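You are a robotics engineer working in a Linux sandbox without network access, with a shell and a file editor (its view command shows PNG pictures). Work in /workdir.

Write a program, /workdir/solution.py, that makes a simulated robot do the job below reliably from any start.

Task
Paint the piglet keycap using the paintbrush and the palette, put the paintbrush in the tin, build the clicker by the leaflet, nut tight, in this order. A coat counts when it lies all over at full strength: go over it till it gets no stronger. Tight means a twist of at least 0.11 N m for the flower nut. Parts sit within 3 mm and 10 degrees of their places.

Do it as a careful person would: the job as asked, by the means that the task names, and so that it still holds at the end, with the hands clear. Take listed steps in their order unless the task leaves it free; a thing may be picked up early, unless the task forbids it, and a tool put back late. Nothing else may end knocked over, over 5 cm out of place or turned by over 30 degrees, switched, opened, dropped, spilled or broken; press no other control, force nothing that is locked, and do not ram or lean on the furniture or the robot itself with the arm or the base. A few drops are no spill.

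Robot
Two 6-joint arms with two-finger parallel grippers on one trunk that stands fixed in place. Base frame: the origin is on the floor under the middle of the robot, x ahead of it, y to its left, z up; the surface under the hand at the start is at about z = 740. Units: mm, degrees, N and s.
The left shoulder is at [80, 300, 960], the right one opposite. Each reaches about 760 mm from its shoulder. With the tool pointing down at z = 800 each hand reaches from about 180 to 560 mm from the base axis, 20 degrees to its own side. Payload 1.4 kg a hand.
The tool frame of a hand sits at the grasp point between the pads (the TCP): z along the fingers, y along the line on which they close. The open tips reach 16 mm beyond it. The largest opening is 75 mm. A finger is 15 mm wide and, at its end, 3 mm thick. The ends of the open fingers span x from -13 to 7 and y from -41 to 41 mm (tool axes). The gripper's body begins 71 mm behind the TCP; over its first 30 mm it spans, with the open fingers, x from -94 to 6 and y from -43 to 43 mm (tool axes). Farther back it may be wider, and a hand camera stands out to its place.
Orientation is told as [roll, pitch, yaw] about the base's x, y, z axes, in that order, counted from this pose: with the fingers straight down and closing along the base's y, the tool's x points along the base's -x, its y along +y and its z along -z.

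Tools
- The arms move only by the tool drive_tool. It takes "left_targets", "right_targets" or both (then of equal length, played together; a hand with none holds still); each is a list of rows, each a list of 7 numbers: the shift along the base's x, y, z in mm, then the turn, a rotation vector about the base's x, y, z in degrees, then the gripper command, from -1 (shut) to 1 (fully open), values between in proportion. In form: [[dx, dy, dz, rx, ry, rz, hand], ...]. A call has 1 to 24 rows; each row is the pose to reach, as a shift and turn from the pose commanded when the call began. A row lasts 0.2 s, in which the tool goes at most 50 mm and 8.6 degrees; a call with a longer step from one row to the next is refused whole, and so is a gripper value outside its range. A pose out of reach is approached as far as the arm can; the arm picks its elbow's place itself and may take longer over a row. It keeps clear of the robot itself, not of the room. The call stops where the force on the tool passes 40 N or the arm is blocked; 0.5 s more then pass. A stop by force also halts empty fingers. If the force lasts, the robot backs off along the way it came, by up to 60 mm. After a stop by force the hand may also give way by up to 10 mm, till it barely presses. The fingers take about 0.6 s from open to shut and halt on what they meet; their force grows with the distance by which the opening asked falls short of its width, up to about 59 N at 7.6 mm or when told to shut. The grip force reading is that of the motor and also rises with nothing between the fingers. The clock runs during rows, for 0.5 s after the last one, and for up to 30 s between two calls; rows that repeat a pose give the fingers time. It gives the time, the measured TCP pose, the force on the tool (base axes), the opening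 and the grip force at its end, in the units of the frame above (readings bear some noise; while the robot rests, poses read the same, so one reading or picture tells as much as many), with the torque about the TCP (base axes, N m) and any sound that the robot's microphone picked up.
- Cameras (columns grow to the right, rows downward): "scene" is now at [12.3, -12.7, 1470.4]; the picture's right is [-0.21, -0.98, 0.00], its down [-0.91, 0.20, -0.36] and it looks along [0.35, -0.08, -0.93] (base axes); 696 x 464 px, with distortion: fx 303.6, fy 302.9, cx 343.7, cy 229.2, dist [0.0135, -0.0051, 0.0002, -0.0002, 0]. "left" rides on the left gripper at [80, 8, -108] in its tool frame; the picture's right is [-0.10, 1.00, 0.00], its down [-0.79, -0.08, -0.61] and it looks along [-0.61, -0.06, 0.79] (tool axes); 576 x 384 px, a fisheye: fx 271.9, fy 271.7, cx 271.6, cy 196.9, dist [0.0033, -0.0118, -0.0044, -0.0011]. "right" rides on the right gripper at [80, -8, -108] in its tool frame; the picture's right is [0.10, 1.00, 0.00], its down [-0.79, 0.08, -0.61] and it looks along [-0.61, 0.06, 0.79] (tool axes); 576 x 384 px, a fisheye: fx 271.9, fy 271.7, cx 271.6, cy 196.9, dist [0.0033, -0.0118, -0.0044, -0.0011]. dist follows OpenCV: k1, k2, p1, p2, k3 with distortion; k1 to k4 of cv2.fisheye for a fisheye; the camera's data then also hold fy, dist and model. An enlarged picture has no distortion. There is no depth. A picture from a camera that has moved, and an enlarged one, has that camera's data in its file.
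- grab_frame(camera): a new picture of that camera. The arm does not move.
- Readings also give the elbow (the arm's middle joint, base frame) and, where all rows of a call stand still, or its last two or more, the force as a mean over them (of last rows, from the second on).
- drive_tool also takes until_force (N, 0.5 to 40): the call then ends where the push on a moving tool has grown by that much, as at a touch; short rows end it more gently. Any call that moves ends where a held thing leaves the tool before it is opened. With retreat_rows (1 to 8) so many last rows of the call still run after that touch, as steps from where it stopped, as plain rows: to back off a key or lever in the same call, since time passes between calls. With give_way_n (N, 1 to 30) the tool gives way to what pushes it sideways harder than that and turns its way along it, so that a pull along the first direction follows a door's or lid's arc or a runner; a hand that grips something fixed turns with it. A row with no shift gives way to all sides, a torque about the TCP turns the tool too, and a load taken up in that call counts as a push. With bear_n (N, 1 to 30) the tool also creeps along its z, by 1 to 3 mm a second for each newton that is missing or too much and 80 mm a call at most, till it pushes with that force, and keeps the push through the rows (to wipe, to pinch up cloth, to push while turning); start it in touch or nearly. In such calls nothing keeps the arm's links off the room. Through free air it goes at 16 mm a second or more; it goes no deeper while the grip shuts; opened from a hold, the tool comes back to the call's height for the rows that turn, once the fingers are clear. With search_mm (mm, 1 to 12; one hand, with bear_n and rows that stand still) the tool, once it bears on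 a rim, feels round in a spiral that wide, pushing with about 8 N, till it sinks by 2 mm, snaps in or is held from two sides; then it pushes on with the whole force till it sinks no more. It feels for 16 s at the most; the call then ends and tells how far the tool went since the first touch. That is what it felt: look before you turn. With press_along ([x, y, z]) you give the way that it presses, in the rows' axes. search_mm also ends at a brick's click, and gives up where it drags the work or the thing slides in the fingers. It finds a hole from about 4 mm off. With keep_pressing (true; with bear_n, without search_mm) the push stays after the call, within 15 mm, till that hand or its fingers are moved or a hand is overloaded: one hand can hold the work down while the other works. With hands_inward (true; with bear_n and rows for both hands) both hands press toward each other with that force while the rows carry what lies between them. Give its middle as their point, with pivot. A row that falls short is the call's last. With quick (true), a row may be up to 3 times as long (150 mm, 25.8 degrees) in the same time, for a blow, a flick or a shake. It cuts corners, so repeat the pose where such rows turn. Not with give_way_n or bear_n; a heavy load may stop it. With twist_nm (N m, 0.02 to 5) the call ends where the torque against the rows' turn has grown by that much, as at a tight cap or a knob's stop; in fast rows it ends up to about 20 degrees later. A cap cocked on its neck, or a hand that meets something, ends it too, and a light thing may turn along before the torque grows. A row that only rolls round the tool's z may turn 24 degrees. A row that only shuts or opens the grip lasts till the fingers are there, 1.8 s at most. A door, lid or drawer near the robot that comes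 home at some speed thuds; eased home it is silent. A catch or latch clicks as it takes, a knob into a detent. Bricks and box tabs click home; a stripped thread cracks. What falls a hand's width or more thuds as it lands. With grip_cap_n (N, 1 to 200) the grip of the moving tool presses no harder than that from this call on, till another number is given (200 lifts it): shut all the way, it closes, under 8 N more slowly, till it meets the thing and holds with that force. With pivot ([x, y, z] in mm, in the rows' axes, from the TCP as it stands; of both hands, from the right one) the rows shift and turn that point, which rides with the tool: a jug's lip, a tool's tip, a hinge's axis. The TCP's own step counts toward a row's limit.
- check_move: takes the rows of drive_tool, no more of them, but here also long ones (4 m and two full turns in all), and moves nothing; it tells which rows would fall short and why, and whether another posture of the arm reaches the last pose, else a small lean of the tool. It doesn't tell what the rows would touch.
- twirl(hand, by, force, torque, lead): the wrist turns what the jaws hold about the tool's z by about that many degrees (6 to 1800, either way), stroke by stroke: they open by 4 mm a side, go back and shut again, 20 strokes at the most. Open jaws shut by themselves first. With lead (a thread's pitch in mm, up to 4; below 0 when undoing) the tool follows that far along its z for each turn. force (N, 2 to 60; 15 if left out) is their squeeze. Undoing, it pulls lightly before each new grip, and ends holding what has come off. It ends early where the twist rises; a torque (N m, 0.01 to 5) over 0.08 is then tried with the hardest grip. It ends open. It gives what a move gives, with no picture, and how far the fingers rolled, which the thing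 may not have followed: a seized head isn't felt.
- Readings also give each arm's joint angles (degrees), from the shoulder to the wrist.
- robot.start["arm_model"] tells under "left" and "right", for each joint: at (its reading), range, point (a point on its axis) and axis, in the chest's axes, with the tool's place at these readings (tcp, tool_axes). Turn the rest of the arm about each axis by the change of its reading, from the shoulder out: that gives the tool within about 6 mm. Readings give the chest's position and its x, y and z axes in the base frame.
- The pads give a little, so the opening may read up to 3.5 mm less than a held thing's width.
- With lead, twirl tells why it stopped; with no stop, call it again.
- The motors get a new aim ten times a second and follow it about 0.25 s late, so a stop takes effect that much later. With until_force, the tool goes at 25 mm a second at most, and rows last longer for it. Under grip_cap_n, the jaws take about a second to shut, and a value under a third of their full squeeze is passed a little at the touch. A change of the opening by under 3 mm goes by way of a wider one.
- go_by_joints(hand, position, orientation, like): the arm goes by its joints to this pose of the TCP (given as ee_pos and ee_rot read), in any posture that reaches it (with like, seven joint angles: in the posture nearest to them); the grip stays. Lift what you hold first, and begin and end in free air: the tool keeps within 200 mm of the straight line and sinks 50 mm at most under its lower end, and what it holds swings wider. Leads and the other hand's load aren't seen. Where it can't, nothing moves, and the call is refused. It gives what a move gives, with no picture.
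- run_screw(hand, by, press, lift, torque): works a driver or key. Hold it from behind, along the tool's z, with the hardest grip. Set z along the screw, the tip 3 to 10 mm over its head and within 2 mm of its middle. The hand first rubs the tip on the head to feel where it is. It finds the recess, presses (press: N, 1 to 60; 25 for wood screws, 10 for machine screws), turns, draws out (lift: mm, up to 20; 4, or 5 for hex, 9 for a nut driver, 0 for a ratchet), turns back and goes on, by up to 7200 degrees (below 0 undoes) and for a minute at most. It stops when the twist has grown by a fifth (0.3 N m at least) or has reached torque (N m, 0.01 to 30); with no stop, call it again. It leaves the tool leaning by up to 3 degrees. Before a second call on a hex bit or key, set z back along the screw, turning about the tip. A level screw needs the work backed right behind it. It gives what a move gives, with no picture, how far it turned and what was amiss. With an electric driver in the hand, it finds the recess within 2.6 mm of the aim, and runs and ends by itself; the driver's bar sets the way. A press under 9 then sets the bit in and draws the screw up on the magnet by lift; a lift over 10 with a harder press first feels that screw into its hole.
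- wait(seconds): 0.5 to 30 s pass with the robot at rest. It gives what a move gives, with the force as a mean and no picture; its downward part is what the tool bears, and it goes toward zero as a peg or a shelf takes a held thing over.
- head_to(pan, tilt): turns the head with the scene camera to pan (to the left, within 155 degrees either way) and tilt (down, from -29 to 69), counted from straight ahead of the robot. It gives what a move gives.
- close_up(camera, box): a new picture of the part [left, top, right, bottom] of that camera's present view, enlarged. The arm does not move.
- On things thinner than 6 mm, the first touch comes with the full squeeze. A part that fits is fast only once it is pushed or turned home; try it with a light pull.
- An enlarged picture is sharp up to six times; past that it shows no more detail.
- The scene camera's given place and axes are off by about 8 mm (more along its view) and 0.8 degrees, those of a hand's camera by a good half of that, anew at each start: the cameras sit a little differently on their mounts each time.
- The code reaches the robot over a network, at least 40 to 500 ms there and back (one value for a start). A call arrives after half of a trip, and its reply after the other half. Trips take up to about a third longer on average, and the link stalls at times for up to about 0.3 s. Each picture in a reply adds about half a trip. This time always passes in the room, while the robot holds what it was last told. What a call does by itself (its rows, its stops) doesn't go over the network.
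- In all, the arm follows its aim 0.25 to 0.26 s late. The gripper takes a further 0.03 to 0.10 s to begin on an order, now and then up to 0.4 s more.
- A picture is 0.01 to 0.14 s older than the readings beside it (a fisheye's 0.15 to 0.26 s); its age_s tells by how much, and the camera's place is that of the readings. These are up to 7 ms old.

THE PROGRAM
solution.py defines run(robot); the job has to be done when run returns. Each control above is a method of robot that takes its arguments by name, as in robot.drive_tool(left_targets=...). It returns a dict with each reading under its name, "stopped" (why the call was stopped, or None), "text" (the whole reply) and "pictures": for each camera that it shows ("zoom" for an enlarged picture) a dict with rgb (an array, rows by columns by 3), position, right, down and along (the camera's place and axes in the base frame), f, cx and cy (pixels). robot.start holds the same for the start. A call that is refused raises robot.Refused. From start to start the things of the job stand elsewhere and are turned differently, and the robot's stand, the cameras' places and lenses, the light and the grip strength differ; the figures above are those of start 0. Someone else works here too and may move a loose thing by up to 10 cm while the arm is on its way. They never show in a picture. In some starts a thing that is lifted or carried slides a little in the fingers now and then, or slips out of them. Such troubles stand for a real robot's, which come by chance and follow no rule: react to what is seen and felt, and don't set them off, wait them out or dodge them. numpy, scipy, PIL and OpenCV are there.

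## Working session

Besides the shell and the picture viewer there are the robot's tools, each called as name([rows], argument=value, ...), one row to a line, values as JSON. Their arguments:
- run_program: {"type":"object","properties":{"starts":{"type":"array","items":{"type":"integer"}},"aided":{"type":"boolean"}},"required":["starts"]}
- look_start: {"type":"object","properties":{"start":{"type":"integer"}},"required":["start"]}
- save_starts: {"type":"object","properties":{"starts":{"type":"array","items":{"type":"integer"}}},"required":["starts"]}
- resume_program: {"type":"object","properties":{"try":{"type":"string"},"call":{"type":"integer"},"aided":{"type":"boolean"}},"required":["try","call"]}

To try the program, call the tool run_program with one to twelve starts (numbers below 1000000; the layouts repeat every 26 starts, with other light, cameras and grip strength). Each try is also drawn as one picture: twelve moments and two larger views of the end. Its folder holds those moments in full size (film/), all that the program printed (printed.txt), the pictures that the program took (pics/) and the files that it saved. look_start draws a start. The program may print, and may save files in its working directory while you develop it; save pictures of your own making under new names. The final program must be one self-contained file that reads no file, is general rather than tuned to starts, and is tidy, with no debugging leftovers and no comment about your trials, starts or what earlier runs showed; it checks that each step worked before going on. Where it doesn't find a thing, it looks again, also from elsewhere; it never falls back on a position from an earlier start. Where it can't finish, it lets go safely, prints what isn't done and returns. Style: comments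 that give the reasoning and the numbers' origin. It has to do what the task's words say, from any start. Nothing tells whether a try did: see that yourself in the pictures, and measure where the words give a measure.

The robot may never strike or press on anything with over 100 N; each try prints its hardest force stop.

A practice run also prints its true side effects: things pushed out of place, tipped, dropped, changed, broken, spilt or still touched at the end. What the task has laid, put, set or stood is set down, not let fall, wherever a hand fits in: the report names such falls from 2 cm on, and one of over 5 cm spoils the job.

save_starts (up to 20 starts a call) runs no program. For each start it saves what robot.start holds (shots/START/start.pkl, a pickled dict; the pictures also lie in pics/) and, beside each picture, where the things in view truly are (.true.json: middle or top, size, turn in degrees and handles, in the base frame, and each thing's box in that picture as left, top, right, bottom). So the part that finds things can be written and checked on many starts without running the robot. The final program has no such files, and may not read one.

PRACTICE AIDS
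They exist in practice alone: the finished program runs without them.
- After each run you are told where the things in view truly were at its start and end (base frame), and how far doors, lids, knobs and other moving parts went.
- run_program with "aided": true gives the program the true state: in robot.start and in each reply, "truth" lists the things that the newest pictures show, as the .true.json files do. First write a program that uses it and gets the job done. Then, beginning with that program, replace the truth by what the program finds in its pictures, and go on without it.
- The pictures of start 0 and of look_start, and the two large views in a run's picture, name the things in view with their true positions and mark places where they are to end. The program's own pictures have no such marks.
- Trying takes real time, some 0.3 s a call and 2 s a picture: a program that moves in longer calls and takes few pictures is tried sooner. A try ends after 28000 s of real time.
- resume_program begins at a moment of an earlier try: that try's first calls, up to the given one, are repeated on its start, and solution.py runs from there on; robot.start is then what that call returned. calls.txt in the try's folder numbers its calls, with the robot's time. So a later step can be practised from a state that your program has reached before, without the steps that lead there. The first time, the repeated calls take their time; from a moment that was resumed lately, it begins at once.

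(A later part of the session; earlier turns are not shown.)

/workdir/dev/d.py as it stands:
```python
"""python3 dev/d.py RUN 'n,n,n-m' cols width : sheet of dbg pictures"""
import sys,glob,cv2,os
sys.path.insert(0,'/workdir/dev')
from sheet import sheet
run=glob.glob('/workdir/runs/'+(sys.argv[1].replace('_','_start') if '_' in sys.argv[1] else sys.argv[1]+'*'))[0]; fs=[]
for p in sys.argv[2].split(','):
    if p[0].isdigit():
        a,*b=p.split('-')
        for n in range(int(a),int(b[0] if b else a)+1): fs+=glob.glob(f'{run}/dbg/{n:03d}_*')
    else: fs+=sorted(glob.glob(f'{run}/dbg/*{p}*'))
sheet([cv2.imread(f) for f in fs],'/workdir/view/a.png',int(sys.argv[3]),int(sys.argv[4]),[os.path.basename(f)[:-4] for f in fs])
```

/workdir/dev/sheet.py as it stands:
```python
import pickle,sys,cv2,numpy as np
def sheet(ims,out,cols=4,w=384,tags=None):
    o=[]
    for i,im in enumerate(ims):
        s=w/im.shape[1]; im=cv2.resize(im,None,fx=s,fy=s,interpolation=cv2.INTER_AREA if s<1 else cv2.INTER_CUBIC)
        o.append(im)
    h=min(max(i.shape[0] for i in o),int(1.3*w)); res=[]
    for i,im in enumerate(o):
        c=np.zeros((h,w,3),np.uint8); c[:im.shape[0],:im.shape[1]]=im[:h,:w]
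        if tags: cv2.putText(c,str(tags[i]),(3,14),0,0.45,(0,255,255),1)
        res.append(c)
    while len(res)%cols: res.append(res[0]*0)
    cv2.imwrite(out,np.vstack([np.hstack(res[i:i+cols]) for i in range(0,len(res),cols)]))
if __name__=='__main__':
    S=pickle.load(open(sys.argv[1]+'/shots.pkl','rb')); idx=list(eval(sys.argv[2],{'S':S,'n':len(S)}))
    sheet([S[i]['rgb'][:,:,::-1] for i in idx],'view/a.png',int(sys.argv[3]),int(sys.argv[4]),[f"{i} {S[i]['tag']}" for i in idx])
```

```bash
cd /workdir; python3 dev/d.py 067_206 '222,241,242,255,262,263' 3 520; sed -n '1059,1082p' runs/067_start206/log.txt | cut -c1-260; cat dev/build.py; cat src/p2*
```

```text
[630 1126] STEP click the hen on 
[631 1127]    > drive l 2 [0.0, 0.0, 0.0, 0.0, 0.0, 0.0, 0.3]  => [450.1, 80.0, 834.5] [-3.8, -4.3, 49.1] F [7.0, -3.5, -1.5] T [-0.02, 0.06, 0.02] w 47.20 0.00 
[631 1127] route right 70 0 0.74 
[632 1133]    > drive r 22 [-99.9, -449.9, 111.1, -3.7, 34.1, -101.5, 0.8]  => [262.2, -503.4, 935.0] [-0.2, -2.1, -43.0] F [-5.2, 5.2, -3.2] T [-0.02, -0.06, 0.03] w 65.80 0.10 
[633 1134]    > drive r 3 [32.3, -32.7, -2.1, 0.0, 0.0, 0.0, 0.8]  => [296.1, -537.1, 933.9] [-0.2, -2.2, -43.0] F [-1.8, 1.6, -1.1] T [-0.01, 0.0, -0.04] w 65.80 0.10 
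[633 1134] route left 0 15 7.50 
[634 1137]    > drive l 12 [6.0, 89.3, -24.7, 6.5, 1.2, -62.3, 0.3]  => [459.3, 166.9, 816.4] [2.3, -5.6, -13.3] F [-0.5, 0.2, 1.8] T [0.03, 0.07, -0.03] w 47.20 0.10 
[635 1137] see left hen share 0.74 seen 1.00 chi 2 [-1.87 -0.65  1.67 -0.12  0.53 -0.21] [0.15 0.11 0.32 0.31 0.27 0.17] #238
[636 1139]    > drive l 6 [-5.4, 4.5, -37.7, 0.6, 1.2, -0.2, 0.3]  => [452.0, 172.2, 776.6] [2.5, -3.7, -13.7] F [-0.1, -0.2, -0.4] T [0.01, 0.01, -0.01] w 47.20 0.10 
[637 1139] see left hen share 0.78 seen 1.00 chi 1 [-0.71 -0.14  0.18  0.05  0.01 -0.08] [0.14 0.11 0.28 0.26 0.23 0.16] #239
[638 1141]    > drive l 7 [1.3, -0.8, 2.0, 0.0, -0.6, 0.3, 0.3]  => [454.8, 171.1, 779.6] [2.4, -4.5, -13.6] F [0.7, -0.1, 1.2] T [-0.04, 0.03, 0.02] w 47.20 0.00 
[639 1143]    > drive l 7 [-1.5, 0.3, -1.0, 0.3, 0.2, 0.2, 0.3]  => [453.2, 172.0, 778.3] [2.7, -4.3, -13.3] F [-0.5, 0.5, 0.7] T [-0.01, 0.03, 0.0] w 47.20 0.10 
[640 1146]    > drive l 8 [0.2, -0.7, -20.7, -0.0, 0.1, -0.2, 0.3]  => [452.7, 171.7, 757.5] [2.7, -4.3, -13.3] F [-1.6, 0.3, 0.7] T [-0.01, 0.01, -0.03] w 47.20 0.00 
[640 1146] at grasp left hen [ -0.6   0.   17.6   0.   -0.  180. ] [ 0.75  0.22  0.15 -0.06 -0.06 -0.15] 
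[641 1147]    > drive l 2 [0.0, 0.0, 0.0, 0.0, 0.0, 0.0, -1.0]  => [452.0, 172.5, 756.3] [2.7, -3.9, -13.5] F [-1.3, 0.0, 1.0] T [-0.01, -0.01, 0.03] w 28.50 54.10 
[642 1149]    > drive l 7 [0.0, 0.0, 35.0, 0.0, 0.0, 0.0, -1.0]  => [450.1, 173.3, 785.4] [2.8, -3.6, -13.5] F [-0.1, 1.2, -1.1] T [-0.01, -0.01, -0.02] w 28.50 54.10 
[643 1149] in hand left hen 0.80 171 [ 0.68 -0.1   0.89 -0.04  0.57 -0.17] [0.1  0.07 0.13 0.33 0.17 0.25] [  0.35   0.1  -15.46  -0.9   -0.06 179.83] #240
[643 1149] route left 0 50 1.00 
[644 1154]    > drive l 22 [-92.0, -242.3, 33.4, 6.7, 0.1, -110.1, -1.0]  => [360.7, -69.9, 825.2] [5.1, 1.3, -123.3] F [-0.4, 0.8, 0.6] T [0.0, 0.0, 0.03] w 28.30 54.00 
[645 1154] not there left base 0.17 40 [1.82 2.35 1.68 0.38 0.27 0.48] #241
[647 1154] candidate left base base [386.84 -12.11] 0.66 164 [np.float64(0.66)] #242
[647 1154] see left base share 0.66 seen 0.54 chi 499 [37.1   9.47 -3.7   0.94  0.37  0.98] [0.3  0.26 0.49 0.53 0.55 0.16] #243
[647 1154] TROUBLE click the hen on the base is not where it was 
[647 1154] STEP click the hen on 
"""python3 dev/build.py [experiment.py [keep.pkl]] | final | dev"""
import sys,glob,re,base64
src=''.join(open(f).read() for f in sorted(glob.glob('/workdir/src/p*.py')))
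try: src=src.replace('HEADER\n',open('/workdir/src/header.txt').read())
except FileNotFoundError: pass
a=sys.argv[1:]
if a and a[0]=='final':
    src=''.join(l for l in src.splitlines(True) if not l.rstrip().endswith('#D'))
else:
    src+=open('/workdir/dev/shim.py').read()
    if a and a[0]=='dev': src+='KEEP_SIGHTS=False\n'
    elif a and a[0]!='full': src+=open(a[0]).read()
    if len(a)>1: src+='\nBLOB=%r\n'%base64.b64encode(open(a[1],'rb').read()).decode()
compile(src,'solution.py','exec')
open('/workdir/solution.py','w').write(src); print(len(src.splitlines()),'lines')

# ---------------------------------------------------------------------------------------------
# The things as the cameras see them. Each has its frame at the middle of its underside, x along
# its length. All sizes are measured on the parts in enlarged pictures.
# ---------------------------------------------------------------------------------------------

SECTION_POINTS = 12


class Shape:
    """A thing's outline as short edge pieces.

    A piece has a direction and a cross-section; the point of the section that stands out
    farthest as seen from the camera lies on the outline. `contrast` is the mix of red, green and
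    blue, or the lesser of two mixes, that is higher inside the outline than outside. Solids hide
    the pieces of lower layers.
    """

    def __init__(self):
        self.sections = np.zeros((0, SECTION_POINTS, 3))
        self.directions = np.zeros((0, 3))
        self.contrasts = np.zeros((0, 2, 3))
        self.layers = np.zeros(0)
        self.solids = []

    def add_pieces(self, sections, directions, contrast, layer):
        count = len(sections)
        pick = np.linspace(0, sections.shape[1] - 1, SECTION_POINTS).round().astype(int)
        self.sections = np.concatenate([self.sections, sections[:, pick]])
        self.directions = np.vstack([self.directions, np.broadcast_to(directions, (count, 3))])
        self.contrasts = np.vstack([self.contrasts, np.broadcast_to(contrast, (count, 2, 3))])
        self.layers = np.r_[self.layers, np.full(count, layer)]

    def add_slab(self, outline, low, high, contrast, layer=0, top=0.0, foot=0.0, walls=False):
        """An outline drawn up from low to high, with its top and foot edges rounded."""
        along = unit(np.roll(outline, -1, 0) - np.roll(outline, 1, 0))
        inward = np.cross((0, 0, 1), along)
        arc = np.linspace(0, np.pi / 2, SECTION_POINTS // 2)
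        inset = np.r_[foot * (1 - np.cos(arc)), top * (1 - np.cos(arc))]
        height = np.r_[low + foot * (1 - np.sin(arc)), high - top * (1 - np.sin(arc))]
        sections = outline[:, None] + inward[:, None] * inset[:, None]
        sections[..., 2] = height
        self.add_pieces(sections, along, contrast, layer)
        self.solids.append((sections[:, [0, 5, 6, 9, 11]].reshape(-1, 3), layer))
        if walls:
            # Tall, narrow parts show mostly their upright edges.
            heading = np.radians(np.arange(15, 360, 30))
            outermost = outline[(outline[:, :2] @ [np.cos(heading), np.sin(heading)]).argmax(0)]
            rings = np.array([outermost + (0, 0, z) for z in np.arange(low + 1, high - top, 1.5)])
            for way in (1, -1):
                self.add_pieces(rings, (0, 0, way), contrast, layer)
        return self

    def add_rim(self, outline, height, contrast, layer=0):
        """A flat outline that hides nothing: a hole's mouth or a patch of colour."""
        along = unit(np.roll(outline, -1, 0) - np.roll(outline, 1, 0))
        self.add_pieces(outline[:, None] + (0, 0, height), along, contrast, layer)
        return self

    def add_dome(self, middle, a, b, angle, height, contrast):
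        around = np.linspace(0, 2 * np.pi, int(8 + 3 * (a + b)), endpoint=False)[:, None]
        rise = np.linspace(0, 1.3, SECTION_POINTS)
        sections = np.stack(np.broadcast_arrays(a * np.cos(around) * np.cos(rise),
                                                b * np.sin(around) * np.cos(rise),
                                                height * np.sin(rise)), -1)
        along = unit(np.c_[-a * np.sin(around), b * np.cos(around), 0 * around])
        self.add_pieces(apply(at(*middle) @ rz(angle), sections), apply(rz(angle), along),
                        contrast, 0)

    def add_line(self, start, end, contrast, spacing=1.5):
        """A straight edge, with the thing on its left as the camera sees it."""
        start, end = np.array(start, float), np.array(end, float)
        points = np.linspace(start, end, max(4, int(norm(end - start) / spacing)))[1:-1]
        self.add_pieces(points[:, None], unit(end - start), contrast, 0)

    def add_rod(self, xs, radii, contrast):
        """A round rod along x."""
        x = np.arange(xs[0] + 1, xs[-1] - 0.9, 2.0)
        radius = np.interp(x, xs, radii)[:, None]
        arc = np.radians(np.linspace(-55, 55, SECTION_POINTS))
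        for way in (1, -1):
            sections = np.stack(np.broadcast_arrays(x[:, None], -way * radius * np.cos(arc),
                                                    radius * np.sin(arc)), -1)
            self.add_pieces(sections, (way, 0, 0), contrast, 0)

    def add_shape(self, other, pose, layer=0, edges=True):
        if edges:
            self.sections = np.concatenate([self.sections, apply(pose, other.sections)])
            self.directions = np.vstack([self.directions, other.directions @ pose[:3, :3].T])
            self.contrasts = np.vstack([self.contrasts, other.contrasts])
            self.layers = np.r_[self.layers, other.layers + layer]
        self.solids += [(apply(pose, points), own + layer) for points, own in other.solids]
        return self

    def points(self):
        return self.sections.reshape(-1, 3)


def rounded(length, width, radius, spacing, x=0.0):
    """Evenly spaced points round a rectangle with rounded corners, anticlockwise."""
    angle = np.radians(np.concatenate([np.linspace(a, a + 90, 16) for a in (0, 90, 180, 270)]))
    corner = np.repeat([(1, 1), (-1, 1), (-1, -1), (1, -1)], 16, 0)
    path = (corner * (length / 2 - radius, width / 2 - radius)
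            + radius * np.c_[np.cos(angle), np.sin(angle)])
    path = np.vstack([path, path[0]])
    run = np.r_[0, np.cumsum(norm(np.diff(path, axis=0)))]
    where = np.linspace(0, run[-1], 4 * int(run[-1] / spacing / 4 + 1), endpoint=False)
    return np.c_[x + np.interp(where, run, path[:, 0]), np.interp(where, run, path[:, 1]),
                 0 * where]


# Contrasts against the blue table; each is about nil for the table's own colour, so that a
# shadow's edge does not count.
PALE, GREEN, YELLOW, RED = (1, 0, -0.6), (0, 1, -0.85), (0.5, 0.5, -0.7), (1, -1, 0.23)
WHITE = (PALE, (-0.14, 0, 0.46))        # nil for the yellow cover as well
DARK, RED_ON_PALE, HANDLE = (-0.33, -0.33, -0.33), (0, -0.5, -0.5), (1, -0.7, -0.3)

SWITCH_X = (-78.0, -40.0, -2.0, 36.0)
STUD_X = 85.0
BASE_TOP, HOUSING_TOP, STEM_TOP, STUD_TOP = 18.0, 28.0, 40.0, 37.8
COVER_HEIGHT, CAP_HEIGHT, NUT_HEIGHT = 8.0, 13.5, 14.0
BRUSH_RADIUS, BRUSH_TIP = 4.4, 97.0         # the tip from the middle
FERRULE = np.array([(53.0, 0, 8.7), (83.0, 0, 7.4)])        # the top of its two ends
COAT = 0.9                                  # how thick the paint lies
POOL_X = -30.0                              # the pink pool in the palette
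LEAFLET_LEAN = 0.5                          # mm back for each mm up

# The leaflet's order from the far end to the nut, every face with its top to the base's +y.
CAPS = ("hen", "cow", "panda", "piglet")
COVER_TOP, CAP_SEAT = BASE_TOP + COVER_HEIGHT, 34.0
SEATS = {"cover": up(BASE_TOP), "nut": at(STUD_X, 0, COVER_TOP),
         **{animal: at(x, 0, CAP_SEAT) for x, animal in zip(SWITCH_X, CAPS)}}

# The raised marks of each face: x (mirrored where not nil), y, half axes, angle, height and how
# much they darken the green channel.
FACES = {
    "hen": [(4.0, 8.4, 2.5, 3.7, -23, 1.55, 1), (0, 9.2, 2.24, 4.1, 0, 1.8, 1),
            (1.2, -8.0, 1.24, 2.2, 0, 0.75, 1), (5.5, -1.0, 1.44, 1.66, 0, 0.8, 1),
            (0, -3.4, 2.94, 2.34, 0, 1.4, 0.35)],
    "cow": [(10.1, 6.9, 4.4, 3.05, 42, 1.7, 1), (4.6, 0.5, 1.15, 1.32, 0, 0.8, 1)],
    "panda": [(8.5, 1.0, 4.3, 3.2, -35, 1.25, 1), (0, -2.5, 1.93, 1.35, 0, 0.8, 1),
              (3.0, 8.0, 1.14, 1.14, 0, 0.8, 1), (0, 8.5, 1.15, 1.53, 0, 0.8, 1)],
    "piglet": [(6.0, 1.0, 1.12, 1.3, 0, 0.75, 1), (0, -4.0, 4.3, 3.15, 0, 1.2, 0.45),
               (0, 9.0, 2.9, 1.6, 0, 1.0, 0.45)],
}


def face_marks(animal):
    for x, y, a, b, angle, height, ink in FACES[animal]:
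        for mirror in (1, -1) if x else (1,):
            yield mirror * x, y, a, b, mirror * angle, height, ink


def cap_shape(animal=None, painted=()):
    """painted: the walls that bear a coat, each by the turn that takes the -x wall to it."""
    shape = Shape().add_slab(rounded(29, 29, 4.5, 1.0), 0, CAP_HEIGHT, WHITE, top=2.8)
    for yaw in painted:     # a coat stands out beyond the wall's rounded edges
        sections = apply(rz(-yaw), shape.sections)
        coated = sections[:, 0, 0] < -13.4
        sections[coated, :, 0] = -14.5 - COAT
        sections[coated, :, 2] = np.linspace(-0.7, 12.3, SECTION_POINTS)
        shape.sections = apply(rz(yaw), sections)
        shape.directions[coated] = apply(rz(yaw), (0, -1, 0))
    for x, y, a, b, angle, height, _ in face_marks(animal) if animal else ():
        shape.add_dome((x, y, CAP_HEIGHT), a, b, angle, height, RED_ON_PALE)
    return shape


def base_shape(parts=()):
    """The base with the parts that have been built on to it."""
    shape, covered = Shape(), "cover" in parts
    if not covered:     # in the cover's shade its walls take on the table's colour
        shape.add_slab(rounded(215, 48, 10, 3), 2, BASE_TOP, GREEN, top=2, foot=1.5)
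    for x, animal in zip(SWITCH_X, CAPS):
        if animal not in parts:
            if covered:     # the dark housing and the hole round it show as one
                shape.add_slab(rounded(17.3, 17.3, 1, 2, x), COVER_TOP, HOUSING_TOP, (0, -1, 0), 2,
                               top=2)
            else:
                shape.add_slab(rounded(15.6, 15.6, 1, 2, x), BASE_TOP, HOUSING_TOP, (0, -1, 0), 2,
                               top=1, walls=True)
            shape.add_slab(rounded(6.5, 6.5, 0.5, 1.2, x), HOUSING_TOP, STEM_TOP, (1, -1, 0), 3,
                           top=0.5, walls=True)
    if "nut" not in parts:
        shape.add_slab(rounded(6, 6, 3, 1.2, STUD_X), COVER_TOP + 0.5, STUD_TOP,
                       (0, -0.6, 0.4) if covered else (1, -1, 0.3), 2, top=1.5, walls=True)
    # The nut may be turned any way, and the caps hide one another; so these only hide.
    for name in parts:
        part = cap_shape() if name in CAPS else nut_shape() if name == "nut" else cover_shape()
        shape.add_shape(part, SEATS[name], 1 if name == "cover" else 4, edges=name == "cover")
    return shape


def stud_shape():
    """The grey stud against the yellow cover, without its foot, which stands in a dark hole."""
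    shape = Shape().add_slab(rounded(6, 6, 3, 0.4, STUD_X), COVER_TOP, STUD_TOP, (0, -0.5, 0.5),
                             top=1.6, walls=True)
    shape.solids.append((rounded(9, 9, 4.5, 1, STUD_X) + (0, 0, COVER_TOP), 1))
    return shape


def cover_shape(holes=False):
    shape = Shape().add_slab(rounded(211, 44, 9, 3), 0, COVER_HEIGHT, YELLOW, top=0.8)
    if holes:
        for x in SWITCH_X:
            shape.add_rim(rounded(17.3, 17.3, 0.1, 2, x), COVER_HEIGHT, (-0.6, -0.6, 0.4))
        shape.add_rim(rounded(7.6, 7.6, 3.8, 1.2, STUD_X), COVER_HEIGHT, (-0.6, -0.6, 0.4))
    return shape


def nut_shape():
    """Five lobes, one of them along +x, on a narrow collar that is hidden from above."""
    around = np.linspace(0, 2 * np.pi, 80, endpoint=False)
    reach = 12.88 + 0.92 * np.cos(5 * around)
    outline = np.c_[reach * np.cos(around), reach * np.sin(around), 0 * around]
    shape = Shape().add_slab(outline, 3.6, NUT_HEIGHT, RED, top=0.4, foot=0.4)
    return shape.add_rim(rounded(6.86, 6.86, 3.43, 1), NUT_HEIGHT, (-1, -0.3, -0.3))


def brush_shape():
    """The red handle and the ferrule, the tip toward +x."""
    shape = Shape()
    shape.add_rod((-100, -75, -50, -25, 0, 25, 53), (2.5, 3.2, 3.7, 4.0, 4.3, 4.4, 4.3), HANDLE)
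    shape.add_rod((53, 83), (4.3, 3.0), PALE)
    shape.add_line((53, -3, 3), (53, 3, 3), HANDLE, 0.6)
    shape.add_line((-100, 2, 0), (-100, -2, 0), HANDLE, 0.6)
    return Shape().add_shape(shape, up(BRUSH_RADIUS))


def palette_shape():
    """The flat top with the mouths of its wells; the walls are too dim to tell from the table."""
    shape = Shape().add_rim(rounded(126, 72, 6, 3), 10, (0.5, 0.3, 0))
    shape.add_rim(rounded(52, 60, 0.1, 3, POOL_X), 10, (0, -0.7, -0.3))
    for x, y in itertools.product((18, 46), (-16.5, 16.5)):
        shape.add_rim(rounded(22, 27, 0.1, 4, x) + (0, y, 0), 10, DARK)
    return shape


def leaflet_shape():
    """The sheet, from the middle of its foot; it leans away along +x."""
    shape, top = Shape(), (LEAFLET_LEAN * 265, 0, 265)
    shape.add_line((0, 210, 0), (0, -210, 0), PALE, 6)
    shape.add_line((0, -210, 0), np.multiply(top, 0.3) + (0, -210, 0), PALE, 6)
    shape.add_line(np.multiply(top, 0.3) + (0, 210, 0), (0, 210, 0), PALE, 6)
    return shape


class Kind:
    """What is known of a thing beforehand.

    size is its box. It is searched for by its patches (length, width, middle along x, colours),
    turned by each of yaws; they look the same if the thing lies in one of the ways `others`.
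    The thing itself looks the same after a turn by `period`. Its underside lies at one of the
    heights `lifts` over the table. It counts as seen once that `share` of its outline is found.
    """

    def __init__(self, shape, size, patches, yaws, others=(rz(0),), period=360, lifts=(0.0,),
                 share=0.5):
        self.shape, self.size, self.patches, self.yaws = shape, np.array(size, float), patches, yaws
        self.others, self.period, self.lifts, self.share = others, period, lifts, share
        self.is_long = max(size) > 100

    def nearest_alike(self, pose, guess):
        """Of the poses in which the thing looks as it does at `pose`, the one nearest the guess."""
        return pose @ rz(self.period * round(yaw_of(inv(pose) @ guess) / self.period))

    def corners(self):
        return np.array(list(itertools.product((-0.5, 0.5), (-0.5, 0.5), (0, 1)))) * self.size


def cap_kind(animal, painted=()):
    return Kind(cap_shape(animal, painted), (29, 29, CAP_HEIGHT + 1.5),
                [(29, 29, 0, ["white", "pink", "rose"])], range(0, 90, 15))


EITHER_WAY = (rz(0), rz(180))
END_FOR_END = rz(180) @ at(47, 0, 0)        # turns the brush about the middle of its red handle
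REDS = ["pink", "rose", "red"]
KINDS = {
    "base": Kind(base_shape(), (215, 48, STEM_TOP), [(215, 48, 0, ["green"])], range(0, 180, 4),
                 EITHER_WAY),
    "cover": Kind(cover_shape(True), (211, 44, COVER_HEIGHT), [(211, 44, 0, ["yellow", "wood"])],
                  range(0, 180, 4), EITHER_WAY),
    # The leaflet's foot has a dim edge, of which much goes unseen.
    "leaflet": Kind(leaflet_shape(), (60, 420, 0), [(30, 420, 15, ["white"])], range(-20, 21, 2),
                    share=0.35),
    "tin": Kind(Shape().add_rim(rounded(250, 70, 8.4, 4), 18, PALE), (250, 70, 18),
                [(250, 70, 0, ["white"])], range(0, 180, 4), period=180),
    "palette": Kind(palette_shape(), (126, 72, 10),
                    [(126, 72, 0, ["white", "pink"]), (40, 46, POOL_X, REDS)], range(0, 360, 8)),
    # The brush lies on its rest or on the table.
    "brush": Kind(brush_shape(), (200, 9, 9), [(153, 6, -23.5, REDS)], range(0, 180, 3),
                  [at(x, 0, 0) @ way for x in (-8, 0, 8) for way in (rz(0), END_FOR_END)],
                  lifts=(17.6, 0.0)),
    "nut": Kind(nut_shape(), (27.6, 27.6, NUT_HEIGHT), [(23, 23, 0, REDS)], (0,),
                [rz(angle) for angle in (0, 18, 36, 54)], period=72),
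    **{animal: cap_kind(animal) for animal in CAPS},
}
BLANK_CAP, STUD = cap_shape(), stud_shape()

# Cross-sections of a finger from its tip back: z, the rear edge's x and the thickness. The edge
# on the camera's side runs straight.
FINGER = [(15.6, -5.0, 3.0), (-11.0, -27.0, 7.7), (-40.4, -72.0, 20.0), (-66.0, -90.0, 26.0)]
FINGER_FRONT = 6.3
GRIPPER_BODY = np.vstack([rounded(100, 86, 10, 15, -44) + (0, 0, z) for z in (-64, -101)])


def finger_solids(width):
    """Both fingers as convex pieces in the tool's frame."""
    return [np.array([(x, way * (width / 2 + y), z) for z, rear, thick in sections
                      for x in (FINGER_FRONT, rear) for y in (0, thick)])
            for way in (1, -1) for sections in zip(FINGER, FINGER[1:])]


def fingers_shape(width):
    """The edges that outline the open fingers in the hand's own camera."""
    shape = Shape()
    for way in (1, -1):
        inner = [(rear, way * width / 2, z) for z, rear, _ in FINGER[1::-1]]
        outer = [(FINGER_FRONT, way * (width / 2 + thick), z) for z, _, thick in FINGER[:3]]
        path = (inner + [(FINGER_FRONT, way * width / 2, FINGER[0][0])] + outer)[::-way]
        for start, end in zip(path, path[1:]):
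            shape.add_line(start, end, DARK, norm(np.subtract(start, end)) / 12)
    return shape
```

View /workdir/view/a.png

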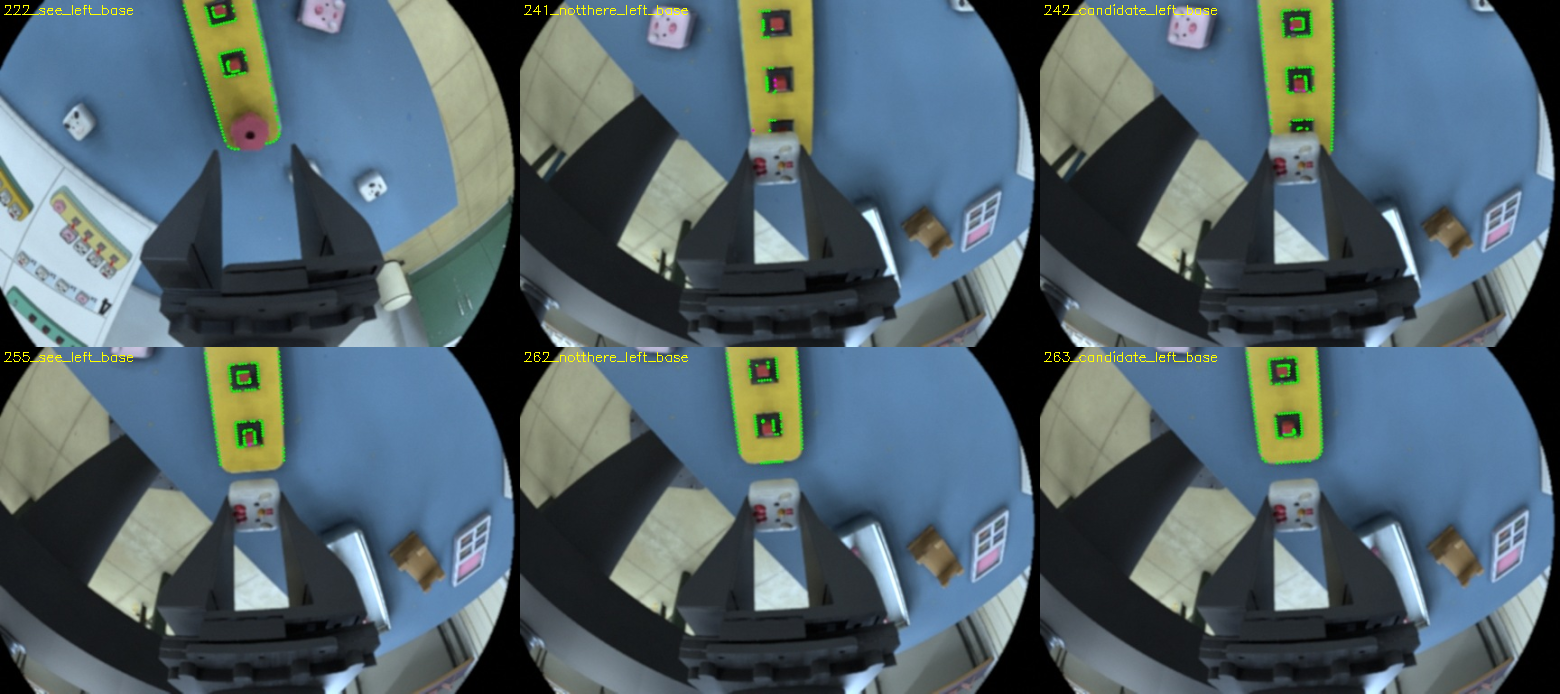

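```bash
cd /workdir; for d in runs/06[0-57]_start*; do [ -f $d/log.txt ] || continue; awk -v d=$(basename $d) '/STEP click the hen/{f=1} f&&/(see|not there) left base/{print d, $0; exit}' $d/log.txt | cut -c1-125; done | tail -n 50; sed -n '1035,1050p' runs/067_start206/log.txt | cut -c1-220; grep -n -E 'part left nut' runs/067_start206/log.txt | cut -c1-120
```

```text
060_start101 [31 1122] see left base share 0.58 seen 0.47 chi 4 [ 0.96 -2.35 -0.45 -0.86 -0.16  0.3 ] [0.28 0.26 0.33 0.57 0.
063_start102 [207 1086] see left base share 0.84 seen 0.55 chi 15 [-3.53  2.03 -3.63 -0.46  0.6   0.96] [0.31 0.31 0.66 0.58 
067_start206 [645 1154] not there left base 0.17 40 [1.82 2.35 1.68 0.38 0.27 0.48] #241
067_start210 [631 1273] see left base share 0.80 seen 0.55 chi 5 [ 2.55 -1.51  0.07 -0.53 -0.56  0.67] [0.6  0.34 0.58 0.68 0
067_start212 [576 1079] see left base share 0.81 seen 0.50 chi 8 [-0.7   0.65 -0.59  1.37 -0.73  0.09] [0.52 0.35 0.51 0.66 0
067_start213 [607 1134] see left base share 0.69 seen 0.55 chi 8 [ 0.19  0.89 -0.79  1.39 -0.23  0.3 ] [0.28 0.23 0.35 0.47 0
067_start214 [673 1226] see left base share 0.69 seen 0.50 chi 19 [-1.21  5.6   0.16  1.43  0.1   1.36] [0.3  0.19 0.33 0.39 
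067_start215 [602 1106] see left base share 0.68 seen 0.57 chi 2 [ 0.57  0.68 -0.43  0.59 -0.19  0.16] [0.3  0.22 0.35 0.44 0
067_start216 [635 1262] see left base share 0.86 seen 0.54 chi 10 [-1.5   3.02 -2.47  0.01  0.64  1.01] [0.33 0.3  0.7  0.57 
067_start217 [631 1300] see left base share 0.68 seen 0.53 chi 1 [ 0.73  0.52  0.5   0.01 -0.33  0.28] [0.46 0.33 0.5  0.64 0
067_start218 [623 1121] see left base share 0.61 seen 0.56 chi 6 [-1.01  0.75 -1.14 -0.21  0.14  1.09] [0.35 0.3  0.42 0.59 0
067_start219 [592 1029] see left base share 0.80 seen 0.54 chi 12 [-3.68  0.36 -3.13  1.29  0.37 -0.  ] [0.3  0.29 0.61 0.58 
067_start220 [584 1051] see left base share 0.82 seen 0.56 chi 14 [-3.47  3.98 -2.54  0.19  0.89  0.62] [0.33 0.3  0.7  0.59 
067_start221 [605 1243] see left base share 0.72 seen 0.54 chi 9 [ 3.01 -3.76  0.31 -0.58 -0.13  0.06] [0.31 0.25 0.37 0.51 0
[621 1112]    > drive l 2 [0.0, 0.0, 0.0, 0.0, 0.0, 0.0, 0.2]  => [454.3, 75.5, 793.6] [4.7, -1.8, -81.7] F [-0.5, 0.7, 0.5] T [-0.03, -0.01, -0.01] w 43.90 0.10 
[621 1112] stroke 13 0.10 True 131.24 
[622 1116]    > drive l 18 [-2.0, 5.3, -2.6, -12.2, -0.5, 130.6, 0.2]  => [450.2, 80.0, 787.8] [-4.0, -4.6, 49.2] F [1.6, -0.2, 0.0] T [0.0, 0.04, -0.02] w 43.90 0.00 
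[623 1116] part left nut 0.88 92 [ 0.62  1.13  0.06  0.04  0.44 16.28] #237
[623 1116]   truth nut [453.0, 91.0, 774.0] 124.00 0 [767.0, 781.0] | est 
[623 1116]   truth base [409.0, 18.0, 759.0] 59.00 0 [740.0, 778.0] | est [394.77  19.88  60.53]
[624 1117]    > drive l 3 [1.3, 0.7, 3.3, -0.2, 0.5, 0.5, 0.2]  => [450.8, 81.8, 790.8] [-3.8, -4.2, 49.8] F [-1.1, 0.0, -0.7] T [0.02, -0.04, 0.0] w 43.90 0.00 
[625 1119]    > drive l 2 [0.0, 0.0, 0.0, 0.0, 0.0, 0.0, -1.0]  => [451.8, 80.8, 792.0] [-3.9, -4.4, 50.0] F [0.2, -1.2, -0.3] T [0.01, 0.0, 0.03] w 24.40 54.10 
[626 1120]    > drive l 24 [1.5, -0.9, -3.8, 4.4, 0.5, -47.8, -1.0] {'twist_nm': 0.25} => [452.8, 78.9, 791.8] [-3.9, -4.3, 49.1] F [3.8, -1.1, -0.1] T [-0.03, 0.03, -0.05] w 24.40 53.70 stopped in row 3 (left hand): the
[626 1120]    text: left joints allow a turn about the tool's z of: [200.0, -40.0] | stopped in row 3 (left hand): the torque grew by the amount asked; the commanded pose is now the measured one
[627 1121]    > drive l 2 [0.0, 0.0, 0.0, 0.0, 0.0, 0.0, 0.2]  => [452.5, 79.8, 790.9] [-4.1, -4.4, 49.3] F [1.1, -0.9, 0.0] T [0.04, -0.02, 0.0] w 43.10 0.00 
[627 1121] stroke 14 -0.03 True 0.63 
[628 1123]    > drive l 6 [0.0, 0.0, 45.0, 0.0, 0.0, 0.0, 0.2]  => [449.5, 82.0, 832.1] [-3.6, -4.3, 49.2] F [-0.3, -1.2, -0.9] T [-0.02, -0.02, -0.04] w 43.10 0.00 
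[629 1124]    > drive r 2 [0.0, 0.0, 0.0, 0.0, 0.0, 0.0, 0.8]  => [361.9, -54.8, 764.5] [-2.0, -31.7, 61.3] F [0.8, -0.5, -0.2] T [0.0, 0.0, 0.02] w 65.80 0.00 
[630 1126]    > drive r 8 [0.0, 0.0, 60.0, 0.0, 0.0, 0.0, 0.8]  => [359.6, -56.1, 821.1] [-1.8, -31.3, 61.3] F [0.0, -0.4, -1.9] T [0.0, -0.05, 0.04] w 65.80 0.00 
[630 1126] KEEP 5 call 630
838:[510 825] part left nut 0.94 98 [ 0.23  1.21  0.13 -0.24  0.16 23.94] #219
868:[523 850] part left nut 0.88 91 [-0.49  0.93  1.99  0.42 -0.22 23.71] #223
880:[531 869] part left nut 0.83 86 [  1.41  -0.66   0.39  -0.72   0.4  -15.54] #224
890:[537 883] part left nut 0.87 90 [ -0.16   0.    -0.81   0.75   0.18 -14.6 ] #225
900:[543 896] part left nut 0.86 89 [-0.42  0.18  0.43  0.27 -0.2  57.33] #226
910:[549 910] part left nut 0.87 90 [ 0.46  0.66 -1.16 -0.02 -0.24 59.03] #227
920:[555 923] part left nut 0.85 88 [ -0.5   -0.15  -0.51  -0.01   0.09 -15.3 ] #228
930:[561 937] part left nut 0.83 86 [ -0.36   0.33   0.23   0.16   0.31 -15.59] #229
940:[567 950] part left nut 0.91 95 [-0.54 -0.21 -0.19  0.18 -0.4  56.94] #230
950:[573 963] part left nut 0.88 91 [  0.37  -0.47  -0.86  -0.23  -0.16 -16.61] #231
960:[579 976] part left nut 0.84 87 [ -0.06   0.26  -0.37   0.02  -0.18 -14.8 ] #232
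976:[588 1004] part left nut 0.84 87 [ -0.81  -0.72   0.48   0.06   0.48 -14.69] #233
992:[597 1030] part left nut 0.86 89 [-0.46  1.11 -0.15  0.19 -0.18 56.66] #234
1008:[606 1058] part left nut 0.87 90 [-1.25  1.22 -0.4  -0.39 -0.27 60.59] #235
1024:[615 1086] part left nut 0.88 92 [ 0.02 -0.5  -0.32 -0.05  0.03 56.69] #236
1038:[623 1116] part left nut 0.88 92 [ 0.62  1.13  0.06  0.04  0.44 16.28] #237
```

```bash
cd /workdir; cat dev/shim.py; ls dev | tr '\n' ' '; ls runs/067_start206 | head -30; ls runs/067_start206/pics | wc -l
```

```text
# ---- dev shim ----
import os, pickle, time, traceback, base64
np.set_printoptions(precision=2, suppress=True, linewidth=220)
_TN={'base':'clicker base','cover':'clicker cover','nut':'flower nut','brush':'paintbrush','tin':'tin','palette':'palette',**{a:a+' keycap' for a in CAPS}}
class _G: out=None; n=0; calls=0; truth={}; clock=0; sights=[]
def _w(*a):
    if _G.out is None: _G.out=open('log.txt','w'); os.makedirs('dbg',exist_ok=True)
    print(f'[{_G.calls} {_G.clock:.0f}]',*[(f'{x:.2f}' if isinstance(x,float) else x) for x in a],file=_G.out,flush=True)
def _draw(fit):
    v=fit.view; im=np.ascontiguousarray(np.clip(v.rgb,0,255).astype(np.uint8)[:,:,::-1])
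    if hasattr(fit,'debug'):
        P,E,m=fit.debug
        for u,r in zip(v.project(apply(fit.pose,P)),m):
            cv2.circle(im,(int(u[0]*16),int(u[1]*16)),16,(0,255,0) if abs(r)<1.2 else (255,0,255),-1,cv2.LINE_AA,4)
    return im
def _log(self,*a,fit=None,sight=None,view=None,image=None,truth=None):
    tag=''
    if fit is not None or view is not None or image is not None:
        _w.__call__ if _G.out else _w('start')
        _G.n+=1; tag=f'#{_G.n}'
        im=_draw(fit) if fit is not None else np.clip(view.rgb if view is not None else image,0,255).astype(np.uint8)[:,:,::-1]
        cv2.imwrite(f'dbg/{_G.n:03d}_'+'_'.join(str(x).replace(' ','') for x in a[:3] if isinstance(x,(str,int)))[:30]+'.jpg',im,[1,93])
        v=fit.view if fit is not None else view
        if v is not None: _G.sights.append(dict(n=_G.n,a=a[:3],view={k:x for k,x in v.__dict__.items() if k!='rgb'},rgb=np.clip(v.rgb,0,255).astype(np.uint8),pose=None if fit is None else fit.pose,cov=None if fit is None else fit.covariance,
            cams={e:self.camera(e) for e in ('left','right','scene')},loads=dict(self.loads),widths={s:self.width(s) for s in SIDE},mounts={s:self.mount(s) for s in SIDE},places={n:self.place(n) for n in self.lifts},truth=dict(_G.truth)))
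    _w(*a,tag)
    if truth: _truth(self,*truth)
Senses.log=_log
def _done(job,steps):
    _keep(job,str(len(steps))); _truth(job)
Senses.done=_done
def _go(robot,left,until=0):
    job=_restore(Job,robot,BLOB); steps=list(job.steps())[-left:]
    while len(steps)>until and job.attempt(*steps[0]):
        del steps[0]; job.done(steps)
    return job
class _Robot:
    def __init__(s,robot): s._r=robot; s.start=robot.start; s.Refused=robot.Refused; s._note(robot.start)
    def _note(s,r):
        for t in r.get('truth',[]) or []:
            if 'centre' in t: _G.truth[t['name']]=t
        if 'clock' in r: _G.clock=r['clock']
    def __getattr__(s,name):
        def f(**k):
            r=getattr(s._r,name)(**k); _G.calls+=1; s._note(r)
            if name not in('grab_frame','close_up'):
                hs=[h for h in SIDE if h+'_targets' in k or k.get('hand')==h]
                opts={a:b for a,b in k.items() if not a.endswith('_targets')}
                for h in hs:
                    rows=k.get(h+'_targets',[[0]])
                    _w('   >',name[:5],h[0],len(rows),np.round(rows[-1],1).tolist(),opts or '','=>',r[h+'_ee_pos'],r[h+'_ee_rot'],'F',r[h+'_force'],'T',r[h+'_ft_torque'],'w',r[h+'_grip_width'],r[h+'_finger_force'],r['stopped'] or '')
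                extra=[l for l in r['text'].split('\n') if l and not l.startswith(('clock','left_','right_','chest','head pan'))]
                if extra and (opts or name!='drive_tool' or r['stopped'] or 'reach' in r['text'] or 'sound' in r['text'] or 'hear' in r['text']): _w('   text:',' | '.join(extra)[:600])
            return r
        return f
def _truth(job,*names):
    for n in names or job.lifts:
        t=_G.truth.get(_TN.get(n,n))
        if t: _w('  truth',n,t['centre'],t.get('yaw'),t.get('tilt'),t.get('foot_top_z'),'| est',job.state[n] if n in job.lifts else '')
def _keep(job,tag):
    d={k:v for k,v in job.__dict__.items() if k not in('robot','reading')}
    def plain(x):
        if isinstance(x,(Estimate,View,Kind,Shape)): return ('@',type(x).__name__,{k:plain(v) for k,v in x.__dict__.items() if k!='rgb'})
        if isinstance(x,dict): return {k:plain(v) for k,v in x.items()}
        if isinstance(x,Grasp): return ('#',tuple(x))
        return x
    d['kinds']={k:v for k,v in d['kinds'].items() if KINDS.get(k) is not v}
    pickle.dump(plain(d),open(f'keep_{tag}.pkl','wb')); _w('KEEP',tag,'call',_G.calls)
def _restore(cls,robot,blob):
    def rich(x):
        if isinstance(x,tuple) and len(x)==3 and isinstance(x[0],str) and x[0]=='@':
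            o=object.__new__(globals()[x[1]]); o.__dict__.update({k:rich(v) for k,v in x[2].items()}); return o
        if isinstance(x,dict): return {k:rich(v) for k,v in x.items()}
        if isinstance(x,tuple) and len(x)==2 and isinstance(x[0],str) and x[0]=='#': return Grasp(*x[1])
        return x
    job=object.__new__(cls); job.__dict__.update(rich(pickle.loads(base64.b64decode(blob)))); job.kinds={**KINDS,**job.kinds}
    job.robot=robot; job.reading=robot.start
    if 'left_ee_pos' not in job.reading: job.call('wait',seconds=0.5)
    return job
_real_run=globals().get('run')
def run(robot):
    r=_Robot(robot); t=time.time()
    try:
        (globals().get('experiment') or _real_run)(r)
    except Exception:
        _w(traceback.format_exc()); print(traceback.format_exc()[-600:])
    finally:
        _w('END real',time.time()-t)
        if KEEP_SIGHTS: pickle.dump(_G.sights,open('sights.pkl','wb'))
KEEP_SIGHTS=True
build.py caps.pkl d.py dry.py e1.py e2.py e3.py e4.py e5.py e6.py ed.py edit1.py edit10.py edit11.py edit12.py edit13.py edit14.py edit15.py edit16.py edit17.py edit18.py edit19.py edit2.py edit20.py edit21.py edit22.py edit23.py edit3.py edit4.py edit5.py edit6.py edit7.py edit8.py edit9.py fake.py final_v1.py fit0.py l.sh leaflets.json lib.py low.py low2.py maps.py plan.py raw.py sheet.py shim.py t1.py t2.py t3.py t4.py t5.py t6.py t7.py tab.py u1.py u10.py u11.py u12.py u13.py u14.py u15.py u16.py u17.py u18.py u19.py u2.py u20.py u21.py u22.py u23.py u24.py u25.py u26.py u27.py u28.py u3.py u30.py u31.py u32.py u33.py u34.py u35.py u36.py u37.py u4.py u5.py u6.py u7.py u8.py u9.py v.py w0.py w1.py w2.py w3.py w4.py walls.py x1.py x10.py x10b.py x11.py x11b.py x12.py x12b.py x13.py x13b.py x14.py x14b.py x15.py x15b.py x16.py x16b.py x17.py x17b.py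 x18.py x18b.py x19.py x19b.py x2.py x20.py x20b.py x21.py x21b.py x22.py x23.py x24.py x25.py x26.py x27.py x28.py x29.py x3.py x30.py x31.py x3b.py x4.py x40.py x41.py x42.py x43.py x4b.py x5.py x5b.py x6.py x6b.py x7.py x7b.py x8.py x8b.py x9.py x9b.py xdrop.py xlib.py calls.txt
dbg
film
film.png
keep_0.pkl
keep_1.pkl
keep_10.pkl
keep_11.pkl
keep_12.pkl
keep_13.pkl
keep_14.pkl
keep_15.pkl
keep_16.pkl
keep_17.pkl
keep_2.pkl
keep_3.pkl
keep_4.pkl
keep_5.pkl
keep_6.pkl
keep_7.pkl
keep_8.pkl
keep_9.pkl
log.txt
pics
printed.txt
sights.pkl
solution.py
574
```

```bash
cd /workdir; cat runs/0[4-6]*_start*/printed.txt | grep 'not where' | sort | uniq -c | sort -rn | head -30; ls -d runs/0[4-6]*_start* | wc -l; cat dev/ed.py; cat dev/lib.py | head -40; cat dev/xdrop.py
```

```text
     11 paint the piglet's first wall: the piglet is not where it was
      3 put the nut on: the nut is not where it was
      3 paint the piglet's first wall: the palette is not where it was
      3 paint the piglet's first wall: the brush is not where it was
      2 click the piglet on: the base is not where it was
      2 click the hen on: the base is not where it was
      1 put the nut on: the base is not where it was
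      1 put the cover on: the base is not where it was
      1 click the piglet on: the piglet is not where it was
      1 click the panda on: the panda is not where it was
      1 click the hen on: the hen is not where it was
      1 click the cow on: the cow is not where it was
89
def sub(f,a,b,c=1):
    import glob
    f=glob.glob(f'/workdir/src/{f}*')[0] if not f.startswith(('/','dev/','src/')) else ('/workdir/'+f if not f.startswith('/') else f)
    s=open(f).read(); assert a in s,(f,a); assert c!=1 or s.count(a)==1,('many',f,a); open(f,'w').write(s.replace(a,b))
import numpy as np, cv2, pickle, time
from scipy.spatial.transform import Rotation as Rot
R0=np.diag([-1.,1,-1])
def rotv(v): return Rot.from_rotvec(np.radians(v)).as_matrix()
def vec(R): return np.degrees(Rot.from_matrix(R).as_rotvec())
def rpy(a): return Rot.from_euler('xyz',a,degrees=True).as_matrix()@R0
def pose(R,p):
    T=np.eye(4);T[:3,:3]=R;T[:3,3]=p;return T
def inv(T): return pose(T[:3,:3].T,-T[:3,:3].T@T[:3,3])
def campose(p):
    R=np.array([p['right'],p['down'],p['along']],float).T
    u,_,v=np.linalg.svd(R); return pose(u@v,p['position'])
def proj(p,X):
    X=np.asarray(X,float); m=p.get('model'); f=p['f']; fy=p.get('fy',f)
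    x,y=X[...,0]/X[...,2],X[...,1]/X[...,2]
    if m=='fisheye':
        r=np.hypot(X[...,0],X[...,1])+1e-9; t=np.arctan2(r,X[...,2]); k=p['dist']; t2=t*t
        s=t*(1+t2*(k[0]+t2*(k[1]+t2*(k[2]+t2*k[3]))))/r; x,y=X[...,0]*s,X[...,1]*s
    elif m=='radial':
        k=p['dist']; r2=x*x+y*y; s=1+r2*(k[0]+r2*(k[1]+r2*k[4]))
        x,y=x*s+2*k[2]*x*y+k[3]*(r2+2*x*x),y*s+k[2]*(r2+2*y*y)+2*k[3]*x*y
    return np.stack([f*x+p['cx']-.5,fy*y+p['cy']-.5],-1)
def tf(T,X): return np.asarray(X,float)@T[:3,:3].T+T[:3,3]
class Dev:
    def __init__(s,robot):
        s.robot=robot; s.r=robot.start; s.log=[]; s.out=open('log.txt','w'); s.shots=[]
        s.grip={'left':1.,'right':1.}; s.truth={}; s.note(robot.start)
    def note(s,r):
        for t in r.get('truth',[]) or []:
            if 'centre' in t: s.truth[t['name']]=t
    def p(s,*a): print(*a,file=s.out,flush=True)
    def call(s,name,**k):
        r=getattr(s.robot,name)(**k); s.note(r)
        if 'clock' in r: s.r=r
        s.log.append((name,k,{a:b for a,b in r.items() if a!='pictures'}))
        return r
    def T(s,h): return pose(rpy(s.r[h+'_ee_rot']),s.r[h+'_ee_pos'])
    def shift(s,h,d,hold=0,step=30,astep=7,**k):
        d=np.array(d,float)
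        n=int(max(1,np.ceil(max(np.linalg.norm(d[:3])/step,np.linalg.norm(d[3:])/astep))))
def _drop(name, nth=1):
    """practice only: let go of `name` after its nth carry, without telling the job"""
    real=Arms.travel; n=[0]
    def travel(self,side,goal):
        real(self,side,goal)
        if side in self.loads and self.loads[side][0]==name:
            n[0]+=1
            if n[0]==nth:
                _w('INJECT drop',name,self.load_pose(side)[:3,3])
                g=2*(self.width(side)+14)/75-1
                self.call('drive_tool',**{side+'_targets':[[0,0,0,0,0,0,g]]*3})
    Arms.travel=travel
def _more(job,left,until):
    steps=list(job.steps())[-left:]
    while len(steps)>until and job.attempt(*steps[0]):
        del steps[0]; job.done(steps)
```

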